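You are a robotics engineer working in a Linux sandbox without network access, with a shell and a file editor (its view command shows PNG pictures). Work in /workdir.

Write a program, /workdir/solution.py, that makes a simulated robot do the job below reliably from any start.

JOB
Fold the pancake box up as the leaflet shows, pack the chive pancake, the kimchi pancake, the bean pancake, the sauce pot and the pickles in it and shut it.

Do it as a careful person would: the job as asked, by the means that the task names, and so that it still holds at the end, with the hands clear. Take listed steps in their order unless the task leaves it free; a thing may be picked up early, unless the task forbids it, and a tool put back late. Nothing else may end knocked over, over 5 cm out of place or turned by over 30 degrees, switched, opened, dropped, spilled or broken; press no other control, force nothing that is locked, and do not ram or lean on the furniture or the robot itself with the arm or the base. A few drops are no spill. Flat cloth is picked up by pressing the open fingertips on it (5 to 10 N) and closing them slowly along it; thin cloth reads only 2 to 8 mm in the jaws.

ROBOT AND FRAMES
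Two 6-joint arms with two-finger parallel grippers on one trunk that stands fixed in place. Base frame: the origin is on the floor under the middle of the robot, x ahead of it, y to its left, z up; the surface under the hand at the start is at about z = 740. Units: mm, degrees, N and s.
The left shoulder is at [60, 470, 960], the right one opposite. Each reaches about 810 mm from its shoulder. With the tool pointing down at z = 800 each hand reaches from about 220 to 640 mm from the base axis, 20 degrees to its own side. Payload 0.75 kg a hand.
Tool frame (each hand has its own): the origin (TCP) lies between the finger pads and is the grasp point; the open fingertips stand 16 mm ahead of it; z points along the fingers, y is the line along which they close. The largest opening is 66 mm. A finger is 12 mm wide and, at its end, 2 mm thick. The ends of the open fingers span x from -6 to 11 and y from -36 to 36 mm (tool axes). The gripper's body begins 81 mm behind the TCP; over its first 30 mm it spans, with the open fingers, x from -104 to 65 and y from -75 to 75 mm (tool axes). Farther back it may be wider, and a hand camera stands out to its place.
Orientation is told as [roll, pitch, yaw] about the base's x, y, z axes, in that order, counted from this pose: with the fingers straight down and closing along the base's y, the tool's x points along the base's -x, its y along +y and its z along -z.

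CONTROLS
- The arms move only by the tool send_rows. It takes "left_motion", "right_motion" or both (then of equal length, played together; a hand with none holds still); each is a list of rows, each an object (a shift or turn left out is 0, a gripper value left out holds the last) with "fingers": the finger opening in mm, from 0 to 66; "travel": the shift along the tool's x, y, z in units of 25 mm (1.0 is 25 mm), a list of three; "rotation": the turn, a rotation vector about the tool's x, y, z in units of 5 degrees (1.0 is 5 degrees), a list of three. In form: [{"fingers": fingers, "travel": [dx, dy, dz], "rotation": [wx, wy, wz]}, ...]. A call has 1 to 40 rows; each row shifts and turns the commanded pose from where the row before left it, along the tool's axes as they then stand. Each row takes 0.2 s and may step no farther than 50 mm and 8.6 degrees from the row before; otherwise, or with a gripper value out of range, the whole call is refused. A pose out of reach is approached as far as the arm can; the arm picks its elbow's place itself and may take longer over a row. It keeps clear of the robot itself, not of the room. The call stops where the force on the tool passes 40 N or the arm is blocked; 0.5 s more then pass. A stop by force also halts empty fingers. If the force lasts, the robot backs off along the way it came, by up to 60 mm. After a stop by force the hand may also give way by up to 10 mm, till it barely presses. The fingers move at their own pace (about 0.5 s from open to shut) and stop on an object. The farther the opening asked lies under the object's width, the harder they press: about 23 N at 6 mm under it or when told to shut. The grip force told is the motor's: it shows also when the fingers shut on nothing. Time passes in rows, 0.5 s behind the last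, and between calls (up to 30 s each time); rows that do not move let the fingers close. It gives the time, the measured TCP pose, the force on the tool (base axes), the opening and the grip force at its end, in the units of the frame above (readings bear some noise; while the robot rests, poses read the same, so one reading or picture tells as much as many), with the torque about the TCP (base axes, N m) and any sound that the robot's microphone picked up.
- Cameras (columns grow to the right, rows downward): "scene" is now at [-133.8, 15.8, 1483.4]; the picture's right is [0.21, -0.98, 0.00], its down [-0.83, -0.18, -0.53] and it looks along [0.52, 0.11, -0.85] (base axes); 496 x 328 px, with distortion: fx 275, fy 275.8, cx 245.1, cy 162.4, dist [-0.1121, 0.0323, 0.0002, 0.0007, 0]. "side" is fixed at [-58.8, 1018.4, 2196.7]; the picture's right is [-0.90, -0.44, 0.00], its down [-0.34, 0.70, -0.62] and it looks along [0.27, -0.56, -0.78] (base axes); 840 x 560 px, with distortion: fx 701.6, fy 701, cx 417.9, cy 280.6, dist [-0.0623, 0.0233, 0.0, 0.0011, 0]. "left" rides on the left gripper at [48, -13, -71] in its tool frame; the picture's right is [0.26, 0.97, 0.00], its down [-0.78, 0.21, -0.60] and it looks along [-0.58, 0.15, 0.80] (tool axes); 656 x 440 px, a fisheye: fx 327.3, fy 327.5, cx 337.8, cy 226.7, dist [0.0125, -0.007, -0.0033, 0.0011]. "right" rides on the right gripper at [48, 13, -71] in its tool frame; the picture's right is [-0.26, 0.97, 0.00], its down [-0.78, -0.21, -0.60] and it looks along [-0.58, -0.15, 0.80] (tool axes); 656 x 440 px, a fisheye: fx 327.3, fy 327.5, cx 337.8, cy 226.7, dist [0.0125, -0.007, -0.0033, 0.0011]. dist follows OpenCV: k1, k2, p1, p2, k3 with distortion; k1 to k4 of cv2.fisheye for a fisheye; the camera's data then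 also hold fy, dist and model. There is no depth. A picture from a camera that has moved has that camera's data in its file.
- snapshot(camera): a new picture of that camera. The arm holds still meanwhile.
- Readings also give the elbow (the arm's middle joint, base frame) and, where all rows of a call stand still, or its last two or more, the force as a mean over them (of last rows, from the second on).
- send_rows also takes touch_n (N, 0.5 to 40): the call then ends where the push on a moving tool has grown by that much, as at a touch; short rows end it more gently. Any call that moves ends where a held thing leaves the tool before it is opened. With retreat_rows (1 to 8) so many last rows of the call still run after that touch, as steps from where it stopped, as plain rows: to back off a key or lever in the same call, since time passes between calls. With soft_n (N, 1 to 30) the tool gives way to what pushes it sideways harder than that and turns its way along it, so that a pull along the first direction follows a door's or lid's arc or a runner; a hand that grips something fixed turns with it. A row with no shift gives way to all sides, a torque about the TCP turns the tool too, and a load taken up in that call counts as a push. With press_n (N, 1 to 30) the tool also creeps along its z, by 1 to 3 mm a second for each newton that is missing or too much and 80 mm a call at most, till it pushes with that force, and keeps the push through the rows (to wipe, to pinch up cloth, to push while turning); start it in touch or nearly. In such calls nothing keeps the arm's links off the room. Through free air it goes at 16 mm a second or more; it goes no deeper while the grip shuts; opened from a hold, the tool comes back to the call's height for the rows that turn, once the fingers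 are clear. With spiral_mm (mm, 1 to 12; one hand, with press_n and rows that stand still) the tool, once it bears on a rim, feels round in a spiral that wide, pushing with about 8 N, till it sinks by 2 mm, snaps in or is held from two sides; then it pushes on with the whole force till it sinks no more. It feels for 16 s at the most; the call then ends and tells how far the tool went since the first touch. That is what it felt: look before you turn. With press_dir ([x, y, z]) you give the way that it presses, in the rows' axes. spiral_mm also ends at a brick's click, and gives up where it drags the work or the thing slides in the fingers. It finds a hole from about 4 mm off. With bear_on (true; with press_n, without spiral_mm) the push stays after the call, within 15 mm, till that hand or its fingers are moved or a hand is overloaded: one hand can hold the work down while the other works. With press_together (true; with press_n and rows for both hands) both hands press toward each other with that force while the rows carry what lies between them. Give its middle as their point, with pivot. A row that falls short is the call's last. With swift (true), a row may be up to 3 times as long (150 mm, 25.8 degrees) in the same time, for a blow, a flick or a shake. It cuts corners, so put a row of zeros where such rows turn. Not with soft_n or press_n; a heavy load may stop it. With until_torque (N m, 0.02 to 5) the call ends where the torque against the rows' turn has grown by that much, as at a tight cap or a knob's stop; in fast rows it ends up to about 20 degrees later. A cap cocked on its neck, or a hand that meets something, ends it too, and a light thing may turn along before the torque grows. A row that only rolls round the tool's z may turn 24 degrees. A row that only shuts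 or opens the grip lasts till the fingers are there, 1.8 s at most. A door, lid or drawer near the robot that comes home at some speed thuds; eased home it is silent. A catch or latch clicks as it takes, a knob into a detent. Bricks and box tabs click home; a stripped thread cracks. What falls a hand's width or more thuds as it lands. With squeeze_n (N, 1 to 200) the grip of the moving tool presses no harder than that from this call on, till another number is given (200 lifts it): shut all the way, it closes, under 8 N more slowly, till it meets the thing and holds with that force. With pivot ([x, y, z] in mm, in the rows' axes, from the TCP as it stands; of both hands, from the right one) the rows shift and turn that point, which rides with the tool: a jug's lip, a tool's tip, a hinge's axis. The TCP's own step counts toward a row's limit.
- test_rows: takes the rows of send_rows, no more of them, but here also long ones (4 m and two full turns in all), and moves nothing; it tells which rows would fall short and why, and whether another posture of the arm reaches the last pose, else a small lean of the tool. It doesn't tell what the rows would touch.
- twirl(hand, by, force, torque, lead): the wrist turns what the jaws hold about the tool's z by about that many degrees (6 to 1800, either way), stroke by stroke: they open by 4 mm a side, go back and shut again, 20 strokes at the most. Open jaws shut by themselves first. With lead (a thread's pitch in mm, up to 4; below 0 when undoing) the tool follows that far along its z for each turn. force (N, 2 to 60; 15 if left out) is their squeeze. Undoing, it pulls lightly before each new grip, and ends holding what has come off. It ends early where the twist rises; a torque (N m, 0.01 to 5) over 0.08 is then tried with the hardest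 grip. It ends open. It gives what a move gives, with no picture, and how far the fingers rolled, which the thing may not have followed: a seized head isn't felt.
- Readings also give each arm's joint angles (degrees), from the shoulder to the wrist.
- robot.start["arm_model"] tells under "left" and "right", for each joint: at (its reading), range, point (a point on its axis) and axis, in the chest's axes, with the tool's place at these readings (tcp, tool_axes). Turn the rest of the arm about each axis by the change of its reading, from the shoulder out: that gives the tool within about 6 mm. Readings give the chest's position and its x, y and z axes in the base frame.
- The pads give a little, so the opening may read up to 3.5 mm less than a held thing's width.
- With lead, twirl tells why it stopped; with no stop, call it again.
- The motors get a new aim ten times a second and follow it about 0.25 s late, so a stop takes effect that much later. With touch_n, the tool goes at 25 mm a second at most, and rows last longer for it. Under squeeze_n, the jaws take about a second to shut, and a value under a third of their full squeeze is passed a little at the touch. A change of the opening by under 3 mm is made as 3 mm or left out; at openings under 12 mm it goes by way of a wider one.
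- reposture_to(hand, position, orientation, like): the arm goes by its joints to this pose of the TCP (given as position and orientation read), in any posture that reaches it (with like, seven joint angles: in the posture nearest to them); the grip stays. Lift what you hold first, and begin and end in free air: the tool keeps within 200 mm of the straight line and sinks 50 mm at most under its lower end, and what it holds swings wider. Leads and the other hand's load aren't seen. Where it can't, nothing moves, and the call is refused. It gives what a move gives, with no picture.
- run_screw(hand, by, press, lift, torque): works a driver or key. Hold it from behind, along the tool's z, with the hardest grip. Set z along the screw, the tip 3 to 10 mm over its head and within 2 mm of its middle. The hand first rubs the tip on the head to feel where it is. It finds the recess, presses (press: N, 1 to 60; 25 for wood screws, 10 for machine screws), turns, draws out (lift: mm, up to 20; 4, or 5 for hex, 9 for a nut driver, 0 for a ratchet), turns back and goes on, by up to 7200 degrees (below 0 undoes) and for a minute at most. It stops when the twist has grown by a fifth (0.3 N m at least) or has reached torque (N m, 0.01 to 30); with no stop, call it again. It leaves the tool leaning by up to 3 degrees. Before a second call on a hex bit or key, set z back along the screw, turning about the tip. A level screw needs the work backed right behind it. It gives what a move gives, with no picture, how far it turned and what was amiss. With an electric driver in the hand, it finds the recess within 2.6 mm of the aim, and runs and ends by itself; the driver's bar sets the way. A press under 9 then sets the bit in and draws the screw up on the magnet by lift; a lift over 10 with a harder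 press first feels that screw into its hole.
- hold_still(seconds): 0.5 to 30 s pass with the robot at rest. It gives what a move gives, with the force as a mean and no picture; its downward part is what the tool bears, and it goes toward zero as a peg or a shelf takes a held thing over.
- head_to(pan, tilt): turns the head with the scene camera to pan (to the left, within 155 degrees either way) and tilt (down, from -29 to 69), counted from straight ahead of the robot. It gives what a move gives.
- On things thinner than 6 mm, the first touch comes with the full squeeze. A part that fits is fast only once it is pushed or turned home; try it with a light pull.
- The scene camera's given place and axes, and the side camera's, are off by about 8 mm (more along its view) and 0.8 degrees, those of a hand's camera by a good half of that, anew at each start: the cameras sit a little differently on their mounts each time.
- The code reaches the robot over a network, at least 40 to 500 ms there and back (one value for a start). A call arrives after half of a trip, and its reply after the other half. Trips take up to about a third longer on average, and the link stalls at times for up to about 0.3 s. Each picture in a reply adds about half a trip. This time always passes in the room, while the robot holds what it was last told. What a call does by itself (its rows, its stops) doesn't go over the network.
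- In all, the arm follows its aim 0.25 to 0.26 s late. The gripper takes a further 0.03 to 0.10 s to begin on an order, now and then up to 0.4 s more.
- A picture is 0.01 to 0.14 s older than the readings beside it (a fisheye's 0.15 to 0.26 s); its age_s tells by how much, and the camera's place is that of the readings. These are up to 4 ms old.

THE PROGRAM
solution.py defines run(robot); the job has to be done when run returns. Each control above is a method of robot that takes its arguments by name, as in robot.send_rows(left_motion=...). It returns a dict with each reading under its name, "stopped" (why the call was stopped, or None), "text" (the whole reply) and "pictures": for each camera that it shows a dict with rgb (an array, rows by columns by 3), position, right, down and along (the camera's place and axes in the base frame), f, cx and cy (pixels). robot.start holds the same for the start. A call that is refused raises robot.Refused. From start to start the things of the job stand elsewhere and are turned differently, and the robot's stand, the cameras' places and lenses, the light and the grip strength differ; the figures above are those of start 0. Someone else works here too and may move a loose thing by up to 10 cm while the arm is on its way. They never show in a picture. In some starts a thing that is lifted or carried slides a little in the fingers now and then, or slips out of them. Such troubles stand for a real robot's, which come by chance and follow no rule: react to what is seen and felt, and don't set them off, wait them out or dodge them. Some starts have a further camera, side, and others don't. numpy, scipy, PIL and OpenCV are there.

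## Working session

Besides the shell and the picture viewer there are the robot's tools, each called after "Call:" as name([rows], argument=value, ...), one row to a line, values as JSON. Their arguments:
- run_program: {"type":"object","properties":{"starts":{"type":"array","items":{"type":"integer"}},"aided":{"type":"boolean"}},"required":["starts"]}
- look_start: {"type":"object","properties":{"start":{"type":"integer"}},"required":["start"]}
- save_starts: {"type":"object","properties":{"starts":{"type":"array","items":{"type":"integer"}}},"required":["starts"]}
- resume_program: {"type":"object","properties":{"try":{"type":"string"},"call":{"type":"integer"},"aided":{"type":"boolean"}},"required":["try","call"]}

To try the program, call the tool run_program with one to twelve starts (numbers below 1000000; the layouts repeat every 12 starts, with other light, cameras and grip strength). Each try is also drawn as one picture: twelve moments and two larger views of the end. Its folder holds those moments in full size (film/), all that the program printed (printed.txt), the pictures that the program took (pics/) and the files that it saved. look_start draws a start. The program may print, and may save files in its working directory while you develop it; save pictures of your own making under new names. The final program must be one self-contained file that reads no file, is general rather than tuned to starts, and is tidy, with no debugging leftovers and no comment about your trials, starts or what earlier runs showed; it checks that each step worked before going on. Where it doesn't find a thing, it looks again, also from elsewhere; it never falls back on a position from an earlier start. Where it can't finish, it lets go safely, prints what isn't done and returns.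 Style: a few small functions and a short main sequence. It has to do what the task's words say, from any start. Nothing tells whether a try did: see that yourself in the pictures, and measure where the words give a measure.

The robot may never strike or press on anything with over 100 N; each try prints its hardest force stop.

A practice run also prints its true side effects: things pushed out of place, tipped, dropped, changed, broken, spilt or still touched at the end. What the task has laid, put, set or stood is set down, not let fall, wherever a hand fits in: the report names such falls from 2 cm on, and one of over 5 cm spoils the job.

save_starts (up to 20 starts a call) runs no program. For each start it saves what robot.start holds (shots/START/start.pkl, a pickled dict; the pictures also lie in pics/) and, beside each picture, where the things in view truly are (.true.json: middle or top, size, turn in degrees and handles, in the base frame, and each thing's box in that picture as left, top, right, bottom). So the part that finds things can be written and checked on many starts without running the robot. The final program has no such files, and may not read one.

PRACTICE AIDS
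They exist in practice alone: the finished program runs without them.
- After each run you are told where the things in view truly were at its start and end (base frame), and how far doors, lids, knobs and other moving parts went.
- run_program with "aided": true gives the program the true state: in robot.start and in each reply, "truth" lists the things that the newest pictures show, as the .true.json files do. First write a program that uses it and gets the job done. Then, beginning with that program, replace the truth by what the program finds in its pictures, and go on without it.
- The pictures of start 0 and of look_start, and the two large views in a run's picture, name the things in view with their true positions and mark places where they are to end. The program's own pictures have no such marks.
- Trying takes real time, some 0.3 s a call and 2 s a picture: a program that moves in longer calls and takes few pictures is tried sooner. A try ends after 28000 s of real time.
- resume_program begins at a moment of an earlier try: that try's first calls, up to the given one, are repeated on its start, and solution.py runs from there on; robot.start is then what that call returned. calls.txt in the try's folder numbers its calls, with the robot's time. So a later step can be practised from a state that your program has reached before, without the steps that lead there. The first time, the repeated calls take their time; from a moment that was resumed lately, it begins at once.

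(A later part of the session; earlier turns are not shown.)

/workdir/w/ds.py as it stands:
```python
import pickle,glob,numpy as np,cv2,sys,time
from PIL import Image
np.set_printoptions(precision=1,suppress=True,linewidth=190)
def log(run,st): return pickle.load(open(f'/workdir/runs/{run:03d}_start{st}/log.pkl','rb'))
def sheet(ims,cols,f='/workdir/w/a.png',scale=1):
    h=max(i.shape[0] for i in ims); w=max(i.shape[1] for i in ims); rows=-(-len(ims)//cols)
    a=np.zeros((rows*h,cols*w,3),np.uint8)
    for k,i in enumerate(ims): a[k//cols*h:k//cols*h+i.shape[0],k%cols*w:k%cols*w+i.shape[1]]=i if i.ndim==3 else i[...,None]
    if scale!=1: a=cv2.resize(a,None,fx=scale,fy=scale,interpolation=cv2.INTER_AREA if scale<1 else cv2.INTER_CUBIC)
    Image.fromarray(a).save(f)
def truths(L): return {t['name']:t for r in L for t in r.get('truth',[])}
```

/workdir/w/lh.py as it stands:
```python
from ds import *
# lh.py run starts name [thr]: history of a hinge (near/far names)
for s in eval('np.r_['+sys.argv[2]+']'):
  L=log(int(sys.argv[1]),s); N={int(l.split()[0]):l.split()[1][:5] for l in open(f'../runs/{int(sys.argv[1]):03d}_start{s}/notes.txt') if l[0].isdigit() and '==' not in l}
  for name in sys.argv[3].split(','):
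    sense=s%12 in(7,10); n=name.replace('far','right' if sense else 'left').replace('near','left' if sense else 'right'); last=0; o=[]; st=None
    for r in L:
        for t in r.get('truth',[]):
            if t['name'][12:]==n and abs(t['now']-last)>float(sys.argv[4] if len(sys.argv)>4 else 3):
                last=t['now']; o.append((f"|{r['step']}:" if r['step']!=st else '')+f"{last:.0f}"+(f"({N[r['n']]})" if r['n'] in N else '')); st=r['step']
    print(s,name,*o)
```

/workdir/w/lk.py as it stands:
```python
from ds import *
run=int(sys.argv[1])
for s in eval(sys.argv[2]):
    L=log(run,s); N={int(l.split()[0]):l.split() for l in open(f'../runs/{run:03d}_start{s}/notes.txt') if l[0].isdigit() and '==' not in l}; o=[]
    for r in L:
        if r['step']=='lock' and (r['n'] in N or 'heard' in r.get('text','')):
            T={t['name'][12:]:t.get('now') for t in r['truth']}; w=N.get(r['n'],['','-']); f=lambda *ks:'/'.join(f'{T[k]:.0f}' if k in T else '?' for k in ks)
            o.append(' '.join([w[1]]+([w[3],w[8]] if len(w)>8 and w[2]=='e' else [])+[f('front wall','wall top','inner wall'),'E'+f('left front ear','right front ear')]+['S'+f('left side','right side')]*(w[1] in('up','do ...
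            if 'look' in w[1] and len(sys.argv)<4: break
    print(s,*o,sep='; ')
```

Call:
run_program(starts=[120,121,123,124,128,129], aided=true)

```text
start 120: the program ran to its end; ended at 1578 s after 701 calls; force stops 2, the hardest at 40 N; side effects: jeon chive broken; picture: runs/048_start120/film.png
truly, at the start (base frame, mm): pancake box middle [394.0, 90.0, 741.0], turned 166.0 degrees; chive pancake middle [299.0, 345.0, 748.0], turned -34.0 degrees; pancake box inside top [394.0, 88.0, 743.0], turned 166.0 degrees; kimchi pancake middle [505.0, 438.0, 748.0], turned 110.0 degrees; bean pancake middle [570.0, 309.0, 748.0], turned 143.0 degrees; sauce pot middle [379.0, -353.0, 752.0], turned -25.0 degrees; pickles middle [524.0, -291.0, 752.0], turned -49.0 degrees; pancake box lid middle [337.0, -140.0, 741.0], turned to 0.0 degrees (shut 90.0, open 0.0); pancake box back wall middle [365.0, -28.0, 741.0], turned to -0.0 degrees (shut 90.0, open 0.0); pancake box right lid wing middle [224.0, -115.0, 741.0], turned to 0.0 degrees (shut 90.0, open 0.0); pancake box left lid wing middle [448.0, -171.0, 741.0], turned to 0.0 degrees (shut 90.0, open 0.0); pancake box right back ear middle [243.0, 4.0, 741.0], turned to 0.0 degrees (shut 90.0, open 0.0); pancake box lid flap middle [310.0, -247.0, 741.0], turned to 0.0 degrees (shut 90.0, open 0.0); pancake box left back ear middle [487.0, -58.0, 741.0], turned to 0.0 degrees (shut 90.0, open 0.0); pancake box front wall middle [424.0, 207.0, 741.0], turned to -0.0 degrees (shut 90.0, open 0.0); pancake box right front ear middle [302.0, 239.0, 741.0], turned to -0.0 degrees (shut 90.0, open 0.0)
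truly, at the end (base frame, mm): pancake box middle [412.0, 12.0, 741.0], turned 171.0 degrees; chive pancake middle [462.0, 36.0, 751.0], turned -99.0 degrees; pancake box inside top [412.0, 10.0, 743.0], turned 171.0 degrees; kimchi pancake middle [375.0, 55.0, 751.0], turned 81.0 degrees; bean pancake middle [407.0, -37.0, 751.0], turned 68.0 degrees; sauce pot middle [462.0, -42.0, 755.0], turned -5.0 degrees; pickles middle [351.0, -22.0, 755.0], turned 64.0 degrees; pancake box wall top middle [426.0, 104.0, 790.0], turned to 90.4 degrees (shut 90.0, open 0.0); pancake box right front ear middle [356.0, 115.0, 765.0], turned to 89.6 degrees (shut 90.0, open 0.0); pancake box front wall middle [427.0, 107.0, 766.0], turned to 89.4 degrees (shut 90.0, open 0.0); pancake box inner wall middle [426.0, 100.0, 766.0], turned to 88.8 degrees (shut 90.0, open 0.0); pancake box lid flap middle [404.0, -44.0, 971.0], turned to 1.5 degrees (shut 90.0, open 0.0); pancake box left front ear middle [498.0, 93.0, 766.0], turned to 89.6 degrees (shut 90.0, open 0.0); pancake box right lid wing middle [307.0, -48.0, 863.0], turned to 95.3 degrees (shut 90.0, open 0.0); pancake box right side middle [312.0, 27.0, 766.0], turned to 91.4 degrees (shut 90.0, open 0.0); pancake box lid middle [398.0, -81.0, 866.0], turned to 56.1 degrees (shut 90.0, open 0.0)
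truly, parts that move: pancake box lid turns from 90 (shut) to 0 (open) degrees: 0 at the start, 0 to 89.1 on the way, 56.1 at the end; pancake box back wall turns from 90 (shut) to 0 (open) degrees: -0 at the start, -0 to 90.5 on the way, 50.7 at the end; pancake box right lid wing turns from 90 (shut) to 0 (open) degrees: 0 at the start, 0 to 163.3 on the way, 95.3 at the end; pancake box left lid wing turns from 90 (shut) to 0 (open) degrees: 0 at the start, -0.5 to 162.6 on the way, 91.5 at the end; pancake box right back ear turns from 90 (shut) to 0 (open) degrees: 0 at the start, -71.9 to 160.7 on the way, 92.2 at the end; pancake box lid flap turns from 90 (shut) to 0 (open) degrees: 0 at the start, -20.7 to 114.3 on the way, 1.5 at the end; pancake box left back ear turns from 90 (shut) to 0 (open) degrees: 0 at the start, -27.9 to 159.4 on the way, 90 at the end; pancake box front wall turns from 90 (shut) to 0 (open) degrees: -0 at the start, -0 to 90.4 on the way, 89.4 at the end
shut TROUBLE the lid does not stay down

start 121: the program ran to its end; ended at 1218 s after 483 calls; force stops 0; side effects: none; picture: runs/048_start121/film.png
truly, at the start (base frame, mm): pancake box middle [412.0, 69.0, 741.0], turned 172.0 degrees; chive pancake middle [338.0, 377.0, 748.0], turned -147.0 degrees; pancake box inside top [411.0, 67.0, 743.0], turned 172.0 degrees; kimchi pancake middle [484.0, 425.0, 748.0], turned 104.0 degrees; bean pancake middle [608.0, 409.0, 748.0], turned -103.0 degrees; sauce pot middle [339.0, -385.0, 752.0], turned 118.0 degrees; pickles middle [462.0, -364.0, 752.0], turned -18.0 degrees; pancake box inner wall middle [437.0, 242.0, 741.0], turned to 0.0 degrees (shut 90.0, open 0.0); pancake box wall top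 middle [433.0, 215.0, 741.0], turned to -0.0 degrees (shut 90.0, open 0.0); pancake box front wall middle [429.0, 188.0, 741.0], turned to -0.0 degrees (shut 90.0, open 0.0); pancake box right front ear middle [305.0, 208.0, 741.0], turned to -0.0 degrees (shut 90.0, open 0.0); pancake box right back ear middle [270.0, -32.0, 741.0], turned to 0.0 degrees (shut 90.0, open 0.0); pancake box right lid wing middle [262.0, -152.0, 741.0], turned to 0.0 degrees (shut 90.0, open 0.0); pancake box back wall middle [394.0, -51.0, 741.0], turned to -0.0 degrees (shut 90.0, open 0.0); pancake box lid middle [378.0, -165.0, 741.0], turned to 0.0 degrees (shut 90.0, open 0.0); pancake box left front ear middle [554.0, 172.0, 741.0], turned to -0.0 degrees (shut 90.0, open 0.0)
truly, at the end (base frame, mm): pancake box middle [403.0, -1.0, 741.0], turned -178.0 degrees; chive pancake middle [451.0, 27.0, 751.0], turned 92.0 degrees; pancake box inside top [403.0, -3.0, 743.0], turned -178.0 degrees; kimchi pancake middle [484.0, 425.0, 748.0], turned 104.0 degrees; bean pancake middle [608.0, 409.0, 748.0], turned -103.0 degrees; sauce pot middle [391.0, -507.0, 752.0], turned 87.0 degrees; pickles middle [487.0, -423.0, 752.0], turned -17.0 degrees; pancake box inner wall middle [400.0, 101.0, 790.0], turned to 63.8 degrees (shut 90.0, open 0.0); pancake box left front ear middle [474.0, 97.0, 767.0], turned to 84.6 degrees (shut 90.0, open 0.0); pancake box wall top middle [399.0, 125.0, 782.0], turned to 53.1 degrees (shut 90.0, open 0.0); pancake box left side middle [506.0, 2.0, 766.0], turned to 86.7 degrees (shut 90.0, open 0.0); pancake box front wall middle [400.0, 111.0, 760.0], turned to 50.7 degrees (shut 90.0, open 0.0); pancake box right front ear middle [328.0,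 91.0, 765.0], turned to 88.4 degrees (shut 90.0, open 0.0); pancake box lid flap middle [411.0, -286.0, 889.0], turned to 58.7 degrees (shut 90.0, open 0.0); pancake box left back ear middle [481.0, -90.0, 767.0], turned to 93.7 degrees (shut 90.0, open 0.0); pancake box right side middle [302.0, -4.0, 766.0], turned to 91.5 degrees (shut 90.0, open 0.0)
truly, parts that move: pancake box inner wall turns from 90 (shut) to 0 (open) degrees: 0 at the start, 0 to 110 on the way, 63.8 at the end; pancake box wall top turns from 90 (shut) to 0 (open) degrees: -0 at the start, -0 to 97.6 on the way, 53.1 at the end; pancake box front wall turns from 90 (shut) to 0 (open) degrees: -0 at the start, -0 to 90.5 on the way, 50.7 at the end; pancake box right front ear turns from 90 (shut) to 0 (open) degrees: -0 at the start, -70.7 to 147.8 on the way, 88.4 at the end; pancake box right back ear turns from 90 (shut) to 0 (open) degrees: 0 at the start, -70.7 to 161.5 on the way, 92.8 at the end; pancake box right lid wing turns from 90 (shut) to 0 (open) degrees: 0 at the start, 0 to 161.9 on the way, 95.3 at the end; pancake box back wall turns from 90 (shut) to 0 (open) degrees: -0 at the start, -0 to 70.3 on the way, 20 at the end; pancake box lid turns from 90 (shut) to 0 (open) degrees: 0 at the start, 0 to 20.1 on the way, 17.7 at the end
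chive TROUBLE the chive pancake is not to be seen clearly

start 123: the program ran to its end; ended at 197 s after 106 calls; force stops 0; side effects: none; picture: runs/048_start123/film.png
truly, at the start (base frame, mm): pancake box middle [418.0, 6.0, 741.0], turned 163.0 degrees; chive pancake middle [301.0, 305.0, 748.0], turned 146.0 degrees; pancake box inside top [418.0, 5.0, 743.0], turned 163.0 degrees; kimchi pancake middle [561.0, 275.0, 748.0], turned -29.0 degrees; bean pancake middle [443.0, 357.0, 748.0], turned -170.0 degrees; sauce pot middle [567.0, -487.0, 752.0], turned -56.0 degrees; pickles middle [318.0, -473.0, 752.0], turned 46.0 degrees; pancake box lid middle [349.0, -219.0, 741.0], turned to 0.0 degrees (shut 90.0, open 0.0); pancake box back wall middle [383.0, -109.0, 741.0], turned to -0.0 degrees (shut 90.0, open 0.0); pancake box right front ear middle [335.0, 160.0, 741.0], turned to -0.0 degrees (shut 90.0, open 0.0); pancake box right side middle [298.0, 44.0, 741.0], turned to 0.0 degrees (shut 90.0, open 0.0); pancake box left lid wing middle [458.0, -257.0, 741.0], turned to 0.0 degrees (shut 90.0, open 0.0); pancake box left back ear middle [503.0, -146.0, 741.0], turned to 0.0 degrees (shut 90.0, open 0.0); pancake box right lid wing middle [237.0, -188.0, 741.0], turned to 0.0 degrees (shut 90.0, open 0.0); pancake box front wall middle [454.0, 122.0, 741.0], turned to -0.0 degrees (shut 90.0, open 0.0); pancake box right back ear middle [263.0, -71.0, 741.0], turned to 0.0 degrees (shut 90.0, open 0.0)
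truly, at the end (base frame, mm): pancake box middle [455.0, 1.0, 742.0], turned 179.0 degrees; chive pancake middle [301.0, 305.0, 748.0], turned 146.0 degrees; pancake box inside top [455.0, -1.0, 743.0], turned 179.0 degrees; kimchi pancake middle [561.0, 275.0, 748.0], turned -29.0 degrees; bean pancake middle [443.0, 357.0, 748.0], turned -170.0 degrees; sauce pot middle [567.0, -487.0, 752.0], turned -56.0 degrees; pickles middle [347.0, -520.0, 752.0], turned 35.0 degrees; pancake box wall top middle [458.0, 149.0, 742.0], turned to -0.0 degrees (shut 90.0, open 0.0); pancake box front wall middle [457.0, 122.0, 742.0], turned to 0.0 degrees (shut 90.0, open 0.0); pancake box back wall middle [453.0, -120.0, 741.0], turned to -0.0 degrees (shut 90.0, open 0.0); pancake box inner wall middle [458.0, 176.0, 742.0], turned to -0.0 degrees (shut 90.0, open 0.0); pancake box right front ear middle [332.0, 126.0, 742.0], turned to 0.0 degrees (shut 90.0, open 0.0); pancake box lid middle [451.0, -235.0, 741.0], turned to -0.0 degrees (shut 90.0, open 0.0); pancake box right back ear middle [328.0, -117.0, 742.0], turned to 0.0 degrees (shut 90.0, open 0.0); pancake box right lid wing middle [335.0, -236.0, 742.0], turned to 0.0 degrees (shut 90.0, open 0.0); pancake box left back ear middle [579.0, -121.0, 742.0], turned to 0.0 degrees (shut 90.0, open 0.0)
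truly, parts that move: pancake box lid turns from 90 (shut) to 0 (open) degrees: 0 at the start, 0 to 0 on the way, -0 at the end; pancake box back wall turns from 90 (shut) to 0 (open) degrees: -0 at the start, -0 to -0 on the way, -0 at the end; pancake box right front ear turns from 90 (shut) to 0 (open) degrees: -0 at the start, -0 to -0 on the way, 0 at the end; pancake box right side turns from 90 (shut) to 0 (open) degrees: 0 at the start, 0 to 0 on the way, 0 at the end; pancake box left lid wing turns from 90 (shut) to 0 (open) degrees: 0 at the start, 0 to 0 on the way, 0 at the end; pancake box left back ear turns from 90 (shut) to 0 (open) degrees: 0 at the start, 0 to 0 on the way, 0 at the end; pancake box right lid wing turns from 90 (shut) to 0 (open) degrees: 0 at the start, 0 to 0 on the way, 0 at the end; pancake box front wall turns from 90 (shut) to 0 (open) degrees: -0 at the start, -0 to -0 on the way, 0 at the end
nside TROUBLE the box does not slide to where both hands reach it

start 124: the program ran to its end; ended at 559 s after 228 calls; force stops 0; side effects: jeon box is still touched; picture: runs/048_start124/film.png
truly, at the start (base frame, mm): pancake box middle [432.0, 58.0, 741.0], turned 158.0 degrees; chive pancake middle [303.0, 392.0, 748.0], turned -132.0 degrees; pancake box inside top [432.0, 57.0, 743.0], turned 158.0 degrees; kimchi pancake middle [638.0, 428.0, 748.0], turned 130.0 degrees; bean pancake middle [585.0, 309.0, 748.0], turned 130.0 degrees; sauce pot middle [565.0, -389.0, 752.0], turned -25.0 degrees; pickles middle [435.0, -371.0, 752.0], turned -60.0 degrees; pancake box right front ear middle [361.0, 219.0, 741.0], turned to -0.0 degrees (shut 90.0, open 0.0); pancake box front wall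 middle [477.0, 170.0, 741.0], turned to -0.0 degrees (shut 90.0, open 0.0); pancake box wall top middle [488.0, 196.0, 741.0], turned to -0.0 degrees (shut 90.0, open 0.0); pancake box inner wall middle [498.0, 221.0, 741.0], turned to 0.0 degrees (shut 90.0, open 0.0); pancake box right side middle [316.0, 105.0, 741.0], turned to 0.0 degrees (shut 90.0, open 0.0); pancake box left front ear middle [594.0, 125.0, 741.0], turned to -0.0 degrees (shut 90.0, open 0.0); pancake box right back ear middle [271.0, -7.0, 741.0], turned to 0.0 degrees (shut 90.0, open 0.0); pancake box left side middle [549.0, 11.0, 741.0], turned to 0.0 degrees (shut 90.0, open 0.0); pancake box back wall middle [388.0, -54.0, 741.0], turned to -0.0 degrees (shut 90.0, open 0.0)
truly, at the end (base frame, mm): pancake box middle [362.0, 3.0, 741.0], turned 175.0 degrees; chive pancake middle [303.0, 392.0, 748.0], turned -132.0 degrees; pancake box inside top [362.0, 2.0, 743.0], turned 175.0 degrees; kimchi pancake middle [638.0, 428.0, 748.0], turned 130.0 degrees; bean pancake middle [585.0, 309.0, 748.0], turned 130.0 degrees; sauce pot middle [581.0, -404.0, 752.0], turned -25.0 degrees; pickles middle [477.0, -426.0, 752.0], turned -60.0 degrees; pancake box left side middle [487.0, -7.0, 743.0], turned to 2.6 degrees (shut 90.0, open 0.0); pancake box front wall middle [373.0, 124.0, 742.0], turned to 0.1 degrees (shut 90.0, open 0.0); pancake box back wall middle [352.0, -117.0, 742.0], turned to 0.0 degrees (shut 90.0, open 0.0); pancake box right side middle [262.0, 12.0, 766.0], turned to 91.3 degrees (shut 90.0, open 0.0); pancake box left front ear middle [498.0, 115.0, 743.0], turned to -0.0 degrees (shut 90.0, open 0.0); pancake box wall top middle [375.0, 151.0, 742.0], turned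 to -0.0 degrees (shut 90.0, open 0.0); pancake box left back ear middle [477.0, -127.0, 743.0], turned to 0.0 degrees (shut 90.0, open 0.0); pancake box inner wall middle [377.0, 178.0, 742.0], turned to -0.0 degrees (shut 90.0, open 0.0); pancake box right back ear middle [236.0, -101.0, 766.0], turned to -35.4 degrees (shut 90.0, open 0.0)
truly, parts that move: pancake box right front ear turns from 90 (shut) to 0 (open) degrees: -0 at the start, -67.1 to -0 on the way, -35.4 at the end; pancake box front wall turns from 90 (shut) to 0 (open) degrees: -0 at the start, -0 to 0.1 on the way, 0.1 at the end; pancake box wall top turns from 90 (shut) to 0 (open) degrees: -0 at the start, -0 to -0 on the way, -0 at the end; pancake box inner wall turns from 90 (shut) to 0 (open) degrees: 0 at the start, 0 to 0 on the way, -0 at the end; pancake box right side turns from 90 (shut) to 0 (open) degrees: 0 at the start, 0 to 157.3 on the way, 91.3 at the end; pancake box left front ear turns from 90 (shut) to 0 (open) degrees: -0 at the start, -0 to -0 on the way, -0 at the end; pancake box right back ear turns from 90 (shut) to 0 (open) degrees: 0 at the start, -67.1 to 0 on the way, -35.4 at the end; pancake box left side turns from 90 (shut) to 0 (open) degrees: 0 at the start, 0 to 4 on the way, 2.6 at the end
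fside TROUBLE the box's far side does not stay folded

start 128: the program ran to its end; ended at 1549 s after 550 calls; force stops 0; side effects: jeon chive broken; picture: runs/048_start128/film.png
truly, at the start (base frame, mm): pancake box middle [432.0, 35.0, 741.0], turned 169.0 degrees; chive pancake middle [370.0, 399.0, 748.0], turned 118.0 degrees; pancake box inside top [432.0, 34.0, 743.0], turned 169.0 degrees; kimchi pancake middle [689.0, 287.0, 748.0], turned 85.0 degrees; bean pancake middle [307.0, 266.0, 748.0], turned 117.0 degrees; sauce pot middle [383.0, -554.0, 752.0], turned 65.0 degrees; pickles middle [558.0, -542.0, 752.0], turned -23.0 degrees; pancake box lid middle [388.0, -197.0, 741.0], turned to 0.0 degrees (shut 90.0, open 0.0); pancake box left lid wing middle [501.0, -222.0, 741.0], turned to 0.0 degrees (shut 90.0, open 0.0); pancake box lid flap middle [367.0, -306.0, 741.0], turned to 0.0 degrees (shut 90.0, open 0.0); pancake box back wall middle [410.0, -83.0, 741.0], turned to -0.0 degrees (shut 90.0, open 0.0); pancake box right lid wing middle [274.0, -178.0, 741.0], turned to 0.0 degrees (shut 90.0, open 0.0); pancake box left back ear middle [533.0, -106.0, 741.0], turned to 0.0 degrees (shut 90.0, open 0.0); pancake box right front ear middle [332.0, 179.0, 741.0], turned to -0.0 degrees (shut 90.0, open 0.0); pancake box right back ear middle [286.0, -59.0, 741.0], turned to 0.0 degrees (shut 90.0, open 0.0); pancake box wall top middle [460.0, 181.0, 741.0], turned to -0.0 degrees (shut 90.0, open 0.0)
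truly, at the end (base frame, mm): pancake box middle [393.0, -4.0, 741.0], turned 178.0 degrees; chive pancake middle [442.0, 24.0, 775.0], turned 89.0 degrees; pancake box inside top [393.0, -6.0, 743.0], turned 178.0 degrees; kimchi pancake middle [689.0, 287.0, 748.0], turned 85.0 degrees; bean pancake middle [307.0, 266.0, 748.0], turned 117.0 degrees; sauce pot middle [383.0, -554.0, 752.0], turned 65.0 degrees; pickles middle [558.0, -542.0, 752.0], turned -23.0 degrees; pancake box right lid wing middle [290.0, -216.0, 817.0], turned to 93.2 degrees (shut 90.0, open 0.0); pancake box lid flap middle [384.0, -304.0, 867.0], turned to 57.2 degrees (shut 90.0, open 0.0); pancake box inner wall middle [396.0, 97.0, 788.0], turned to 66.1 degrees (shut 90.0, open 0.0); pancake box wall top middle [397.0, 122.0, 782.0], turned to 56.2 degrees (shut 90.0, open 0.0); pancake box lid middle [386.0, -226.0, 800.0], turned to 19.8 degrees (shut 90.0, open 0.0); pancake box left front ear middle [467.0, 87.0, 765.0], turned to 88.4 degrees (shut 90.0, open 0.0); pancake box front wall middle [396.0, 108.0, 760.0], turned to 50.5 degrees (shut 90.0, open 0.0); pancake box right front ear middle [324.0, 92.0, 765.0], turned to 88.4 degrees (shut 90.0, open 0.0); pancake box left side middle [494.0, -7.0, 766.0], turned to 91.5 degrees (shut 90.0, open 0.0)
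truly, parts that move: pancake box lid turns from 90 (shut) to 0 (open) degrees: 0 at the start, 0 to 24.1 on the way, 19.8 at the end; pancake box left lid wing turns from 90 (shut) to 0 (open) degrees: 0 at the start, 0 to 167.2 on the way, 99 at the end; pancake box lid flap turns from 90 (shut) to 0 (open) degrees: 0 at the start, -5.4 to 113 on the way, 57.2 at the end; pancake box back wall turns from 90 (shut) to 0 (open) degrees: -0 at the start, -0 to 65.7 on the way, 11.9 at the end; pancake box right lid wing turns from 90 (shut) to 0 (open) degrees: 0 at the start, 0 to 164.5 on the way, 93.2 at the end; pancake box left back ear turns from 90 (shut) to 0 (open) degrees: 0 at the start, -69 to 163.9 on the way, 94.9 at the end; pancake box right front ear turns from 90 (shut) to 0 (open) degrees: -0 at the start, -65 to 145.1 on the way, 88.4 at the end; pancake box right back ear turns from 90 (shut) to 0 (open) degrees: 0 at the start, -65 to 166.7 on the way, 96.6 at the end
chive TROUBLE the chive pancake is not to be seen

start 129: the program ran to its end; ended at 124 s after 64 calls; force stops 0; side effects: none; picture: runs/048_start129/film.png
truly, at the start (base frame, mm): pancake box middle [436.0, -33.0, 741.0], turned -178.0 degrees; chive pancake middle [446.0, 453.0, 748.0], turned 38.0 degrees; pancake box inside top [436.0, -35.0, 743.0], turned -178.0 degrees; kimchi pancake middle [381.0, 316.0, 748.0], turned -70.0 degrees; bean pancake middle [661.0, 312.0, 748.0], turned -113.0 degrees; sauce pot middle [382.0, -463.0, 752.0], turned 18.0 degrees; pickles middle [627.0, -411.0, 752.0], turned -41.0 degrees; pancake box inner wall middle [432.0, 142.0, 741.0], turned to 0.0 degrees (shut 90.0, open 0.0); pancake box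 wall top middle [432.0, 115.0, 741.0], turned to -0.0 degrees (shut 90.0, open 0.0); pancake box right front ear middle [308.0, 86.0, 741.0], turned to -0.0 degrees (shut 90.0, open 0.0); pancake box front wall middle [433.0, 88.0, 741.0], turned to -0.0 degrees (shut 90.0, open 0.0); pancake box right back ear middle [314.0, -157.0, 741.0], turned to 0.0 degrees (shut 90.0, open 0.0); pancake box right side middle [311.0, -36.0, 741.0], turned to 0.0 degrees (shut 90.0, open 0.0); pancake box back wall middle [440.0, -154.0, 741.0], turned to -0.0 degrees (shut 90.0, open 0.0); pancake box right lid wing middle [327.0, -276.0, 741.0], turned to 0.0 degrees (shut 90.0, open 0.0); pancake box left front ear middle [558.0, 93.0, 741.0], turned to -0.0 degrees (shut 90.0, open 0.0)
truly, at the end (base frame, mm): pancake box middle [436.0, -33.0, 741.0], turned -178.0 degrees; chive pancake middle [446.0, 453.0, 748.0], turned 38.0 degrees; pancake box inside top [436.0, -35.0, 743.0], turned -178.0 degrees; kimchi pancake middle [381.0, 316.0, 748.0], turned -70.0 degrees; bean pancake middle [661.0, 312.0, 748.0], turned -113.0 degrees; sauce pot middle [382.0, -463.0, 752.0], turned 18.0 degrees; pickles middle [627.0, -411.0, 752.0], turned -41.0 degrees; pancake box front wall middle [433.0, 88.0, 741.0], turned to -0.0 degrees (shut 90.0, open 0.0); pancake box wall top middle [432.0, 115.0, 741.0], turned to -0.0 degrees (shut 90.0, open 0.0); pancake box inner wall middle [432.0, 142.0, 741.0], turned to 0.0 degrees (shut 90.0, open 0.0); pancake box right back ear middle [314.0, -157.0, 741.0], turned to 0.0 degrees (shut 90.0, open 0.0); pancake box right lid wing middle [327.0, -276.0, 741.0], turned to 0.0 degrees (shut 90.0, open 0.0); pancake box right front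 ear middle [308.0, 86.0, 741.0], turned to -0.0 degrees (shut 90.0, open 0.0); pancake box left front ear middle [558.0, 93.0, 741.0], turned to -0.0 degrees (shut 90.0, open 0.0); pancake box right side middle [311.0, -36.0, 741.0], turned to 0.0 degrees (shut 90.0, open 0.0); pancake box lid middle [443.0, -269.0, 741.0], turned to 0.0 degrees (shut 90.0, open 0.0)
truly, parts that move: pancake box inner wall turns from 90 (shut) to 0 (open) degrees: 0 at the start, 0 to 0 on the way, 0 at the end; pancake box wall top turns from 90 (shut) to 0 (open) degrees: -0 at the start, -0 to -0 on the way, -0 at the end; pancake box right front ear turns from 90 (shut) to 0 (open) degrees: -0 at the start, -0 to -0 on the way, -0 at the end; pancake box front wall turns from 90 (shut) to 0 (open) degrees: -0 at the start, -0 to -0 on the way, -0 at the end; pancake box right back ear turns from 90 (shut) to 0 (open) degrees: 0 at the start, 0 to 0 on the way, 0 at the end; pancake box right side turns from 90 (shut) to 0 (open) degrees: 0 at the start, 0 to 0 on the way, 0 at the end; pancake box back wall turns from 90 (shut) to 0 (open) degrees: -0 at the start, -0 to -0 on the way, -0 at the end; pancake box right lid wing turns from 90 (shut) to 0 (open) degrees: 0 at the start, 0 to 0 on the way, 0 at the end
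clear TROUBLE the sauce pot is not to be seen
```

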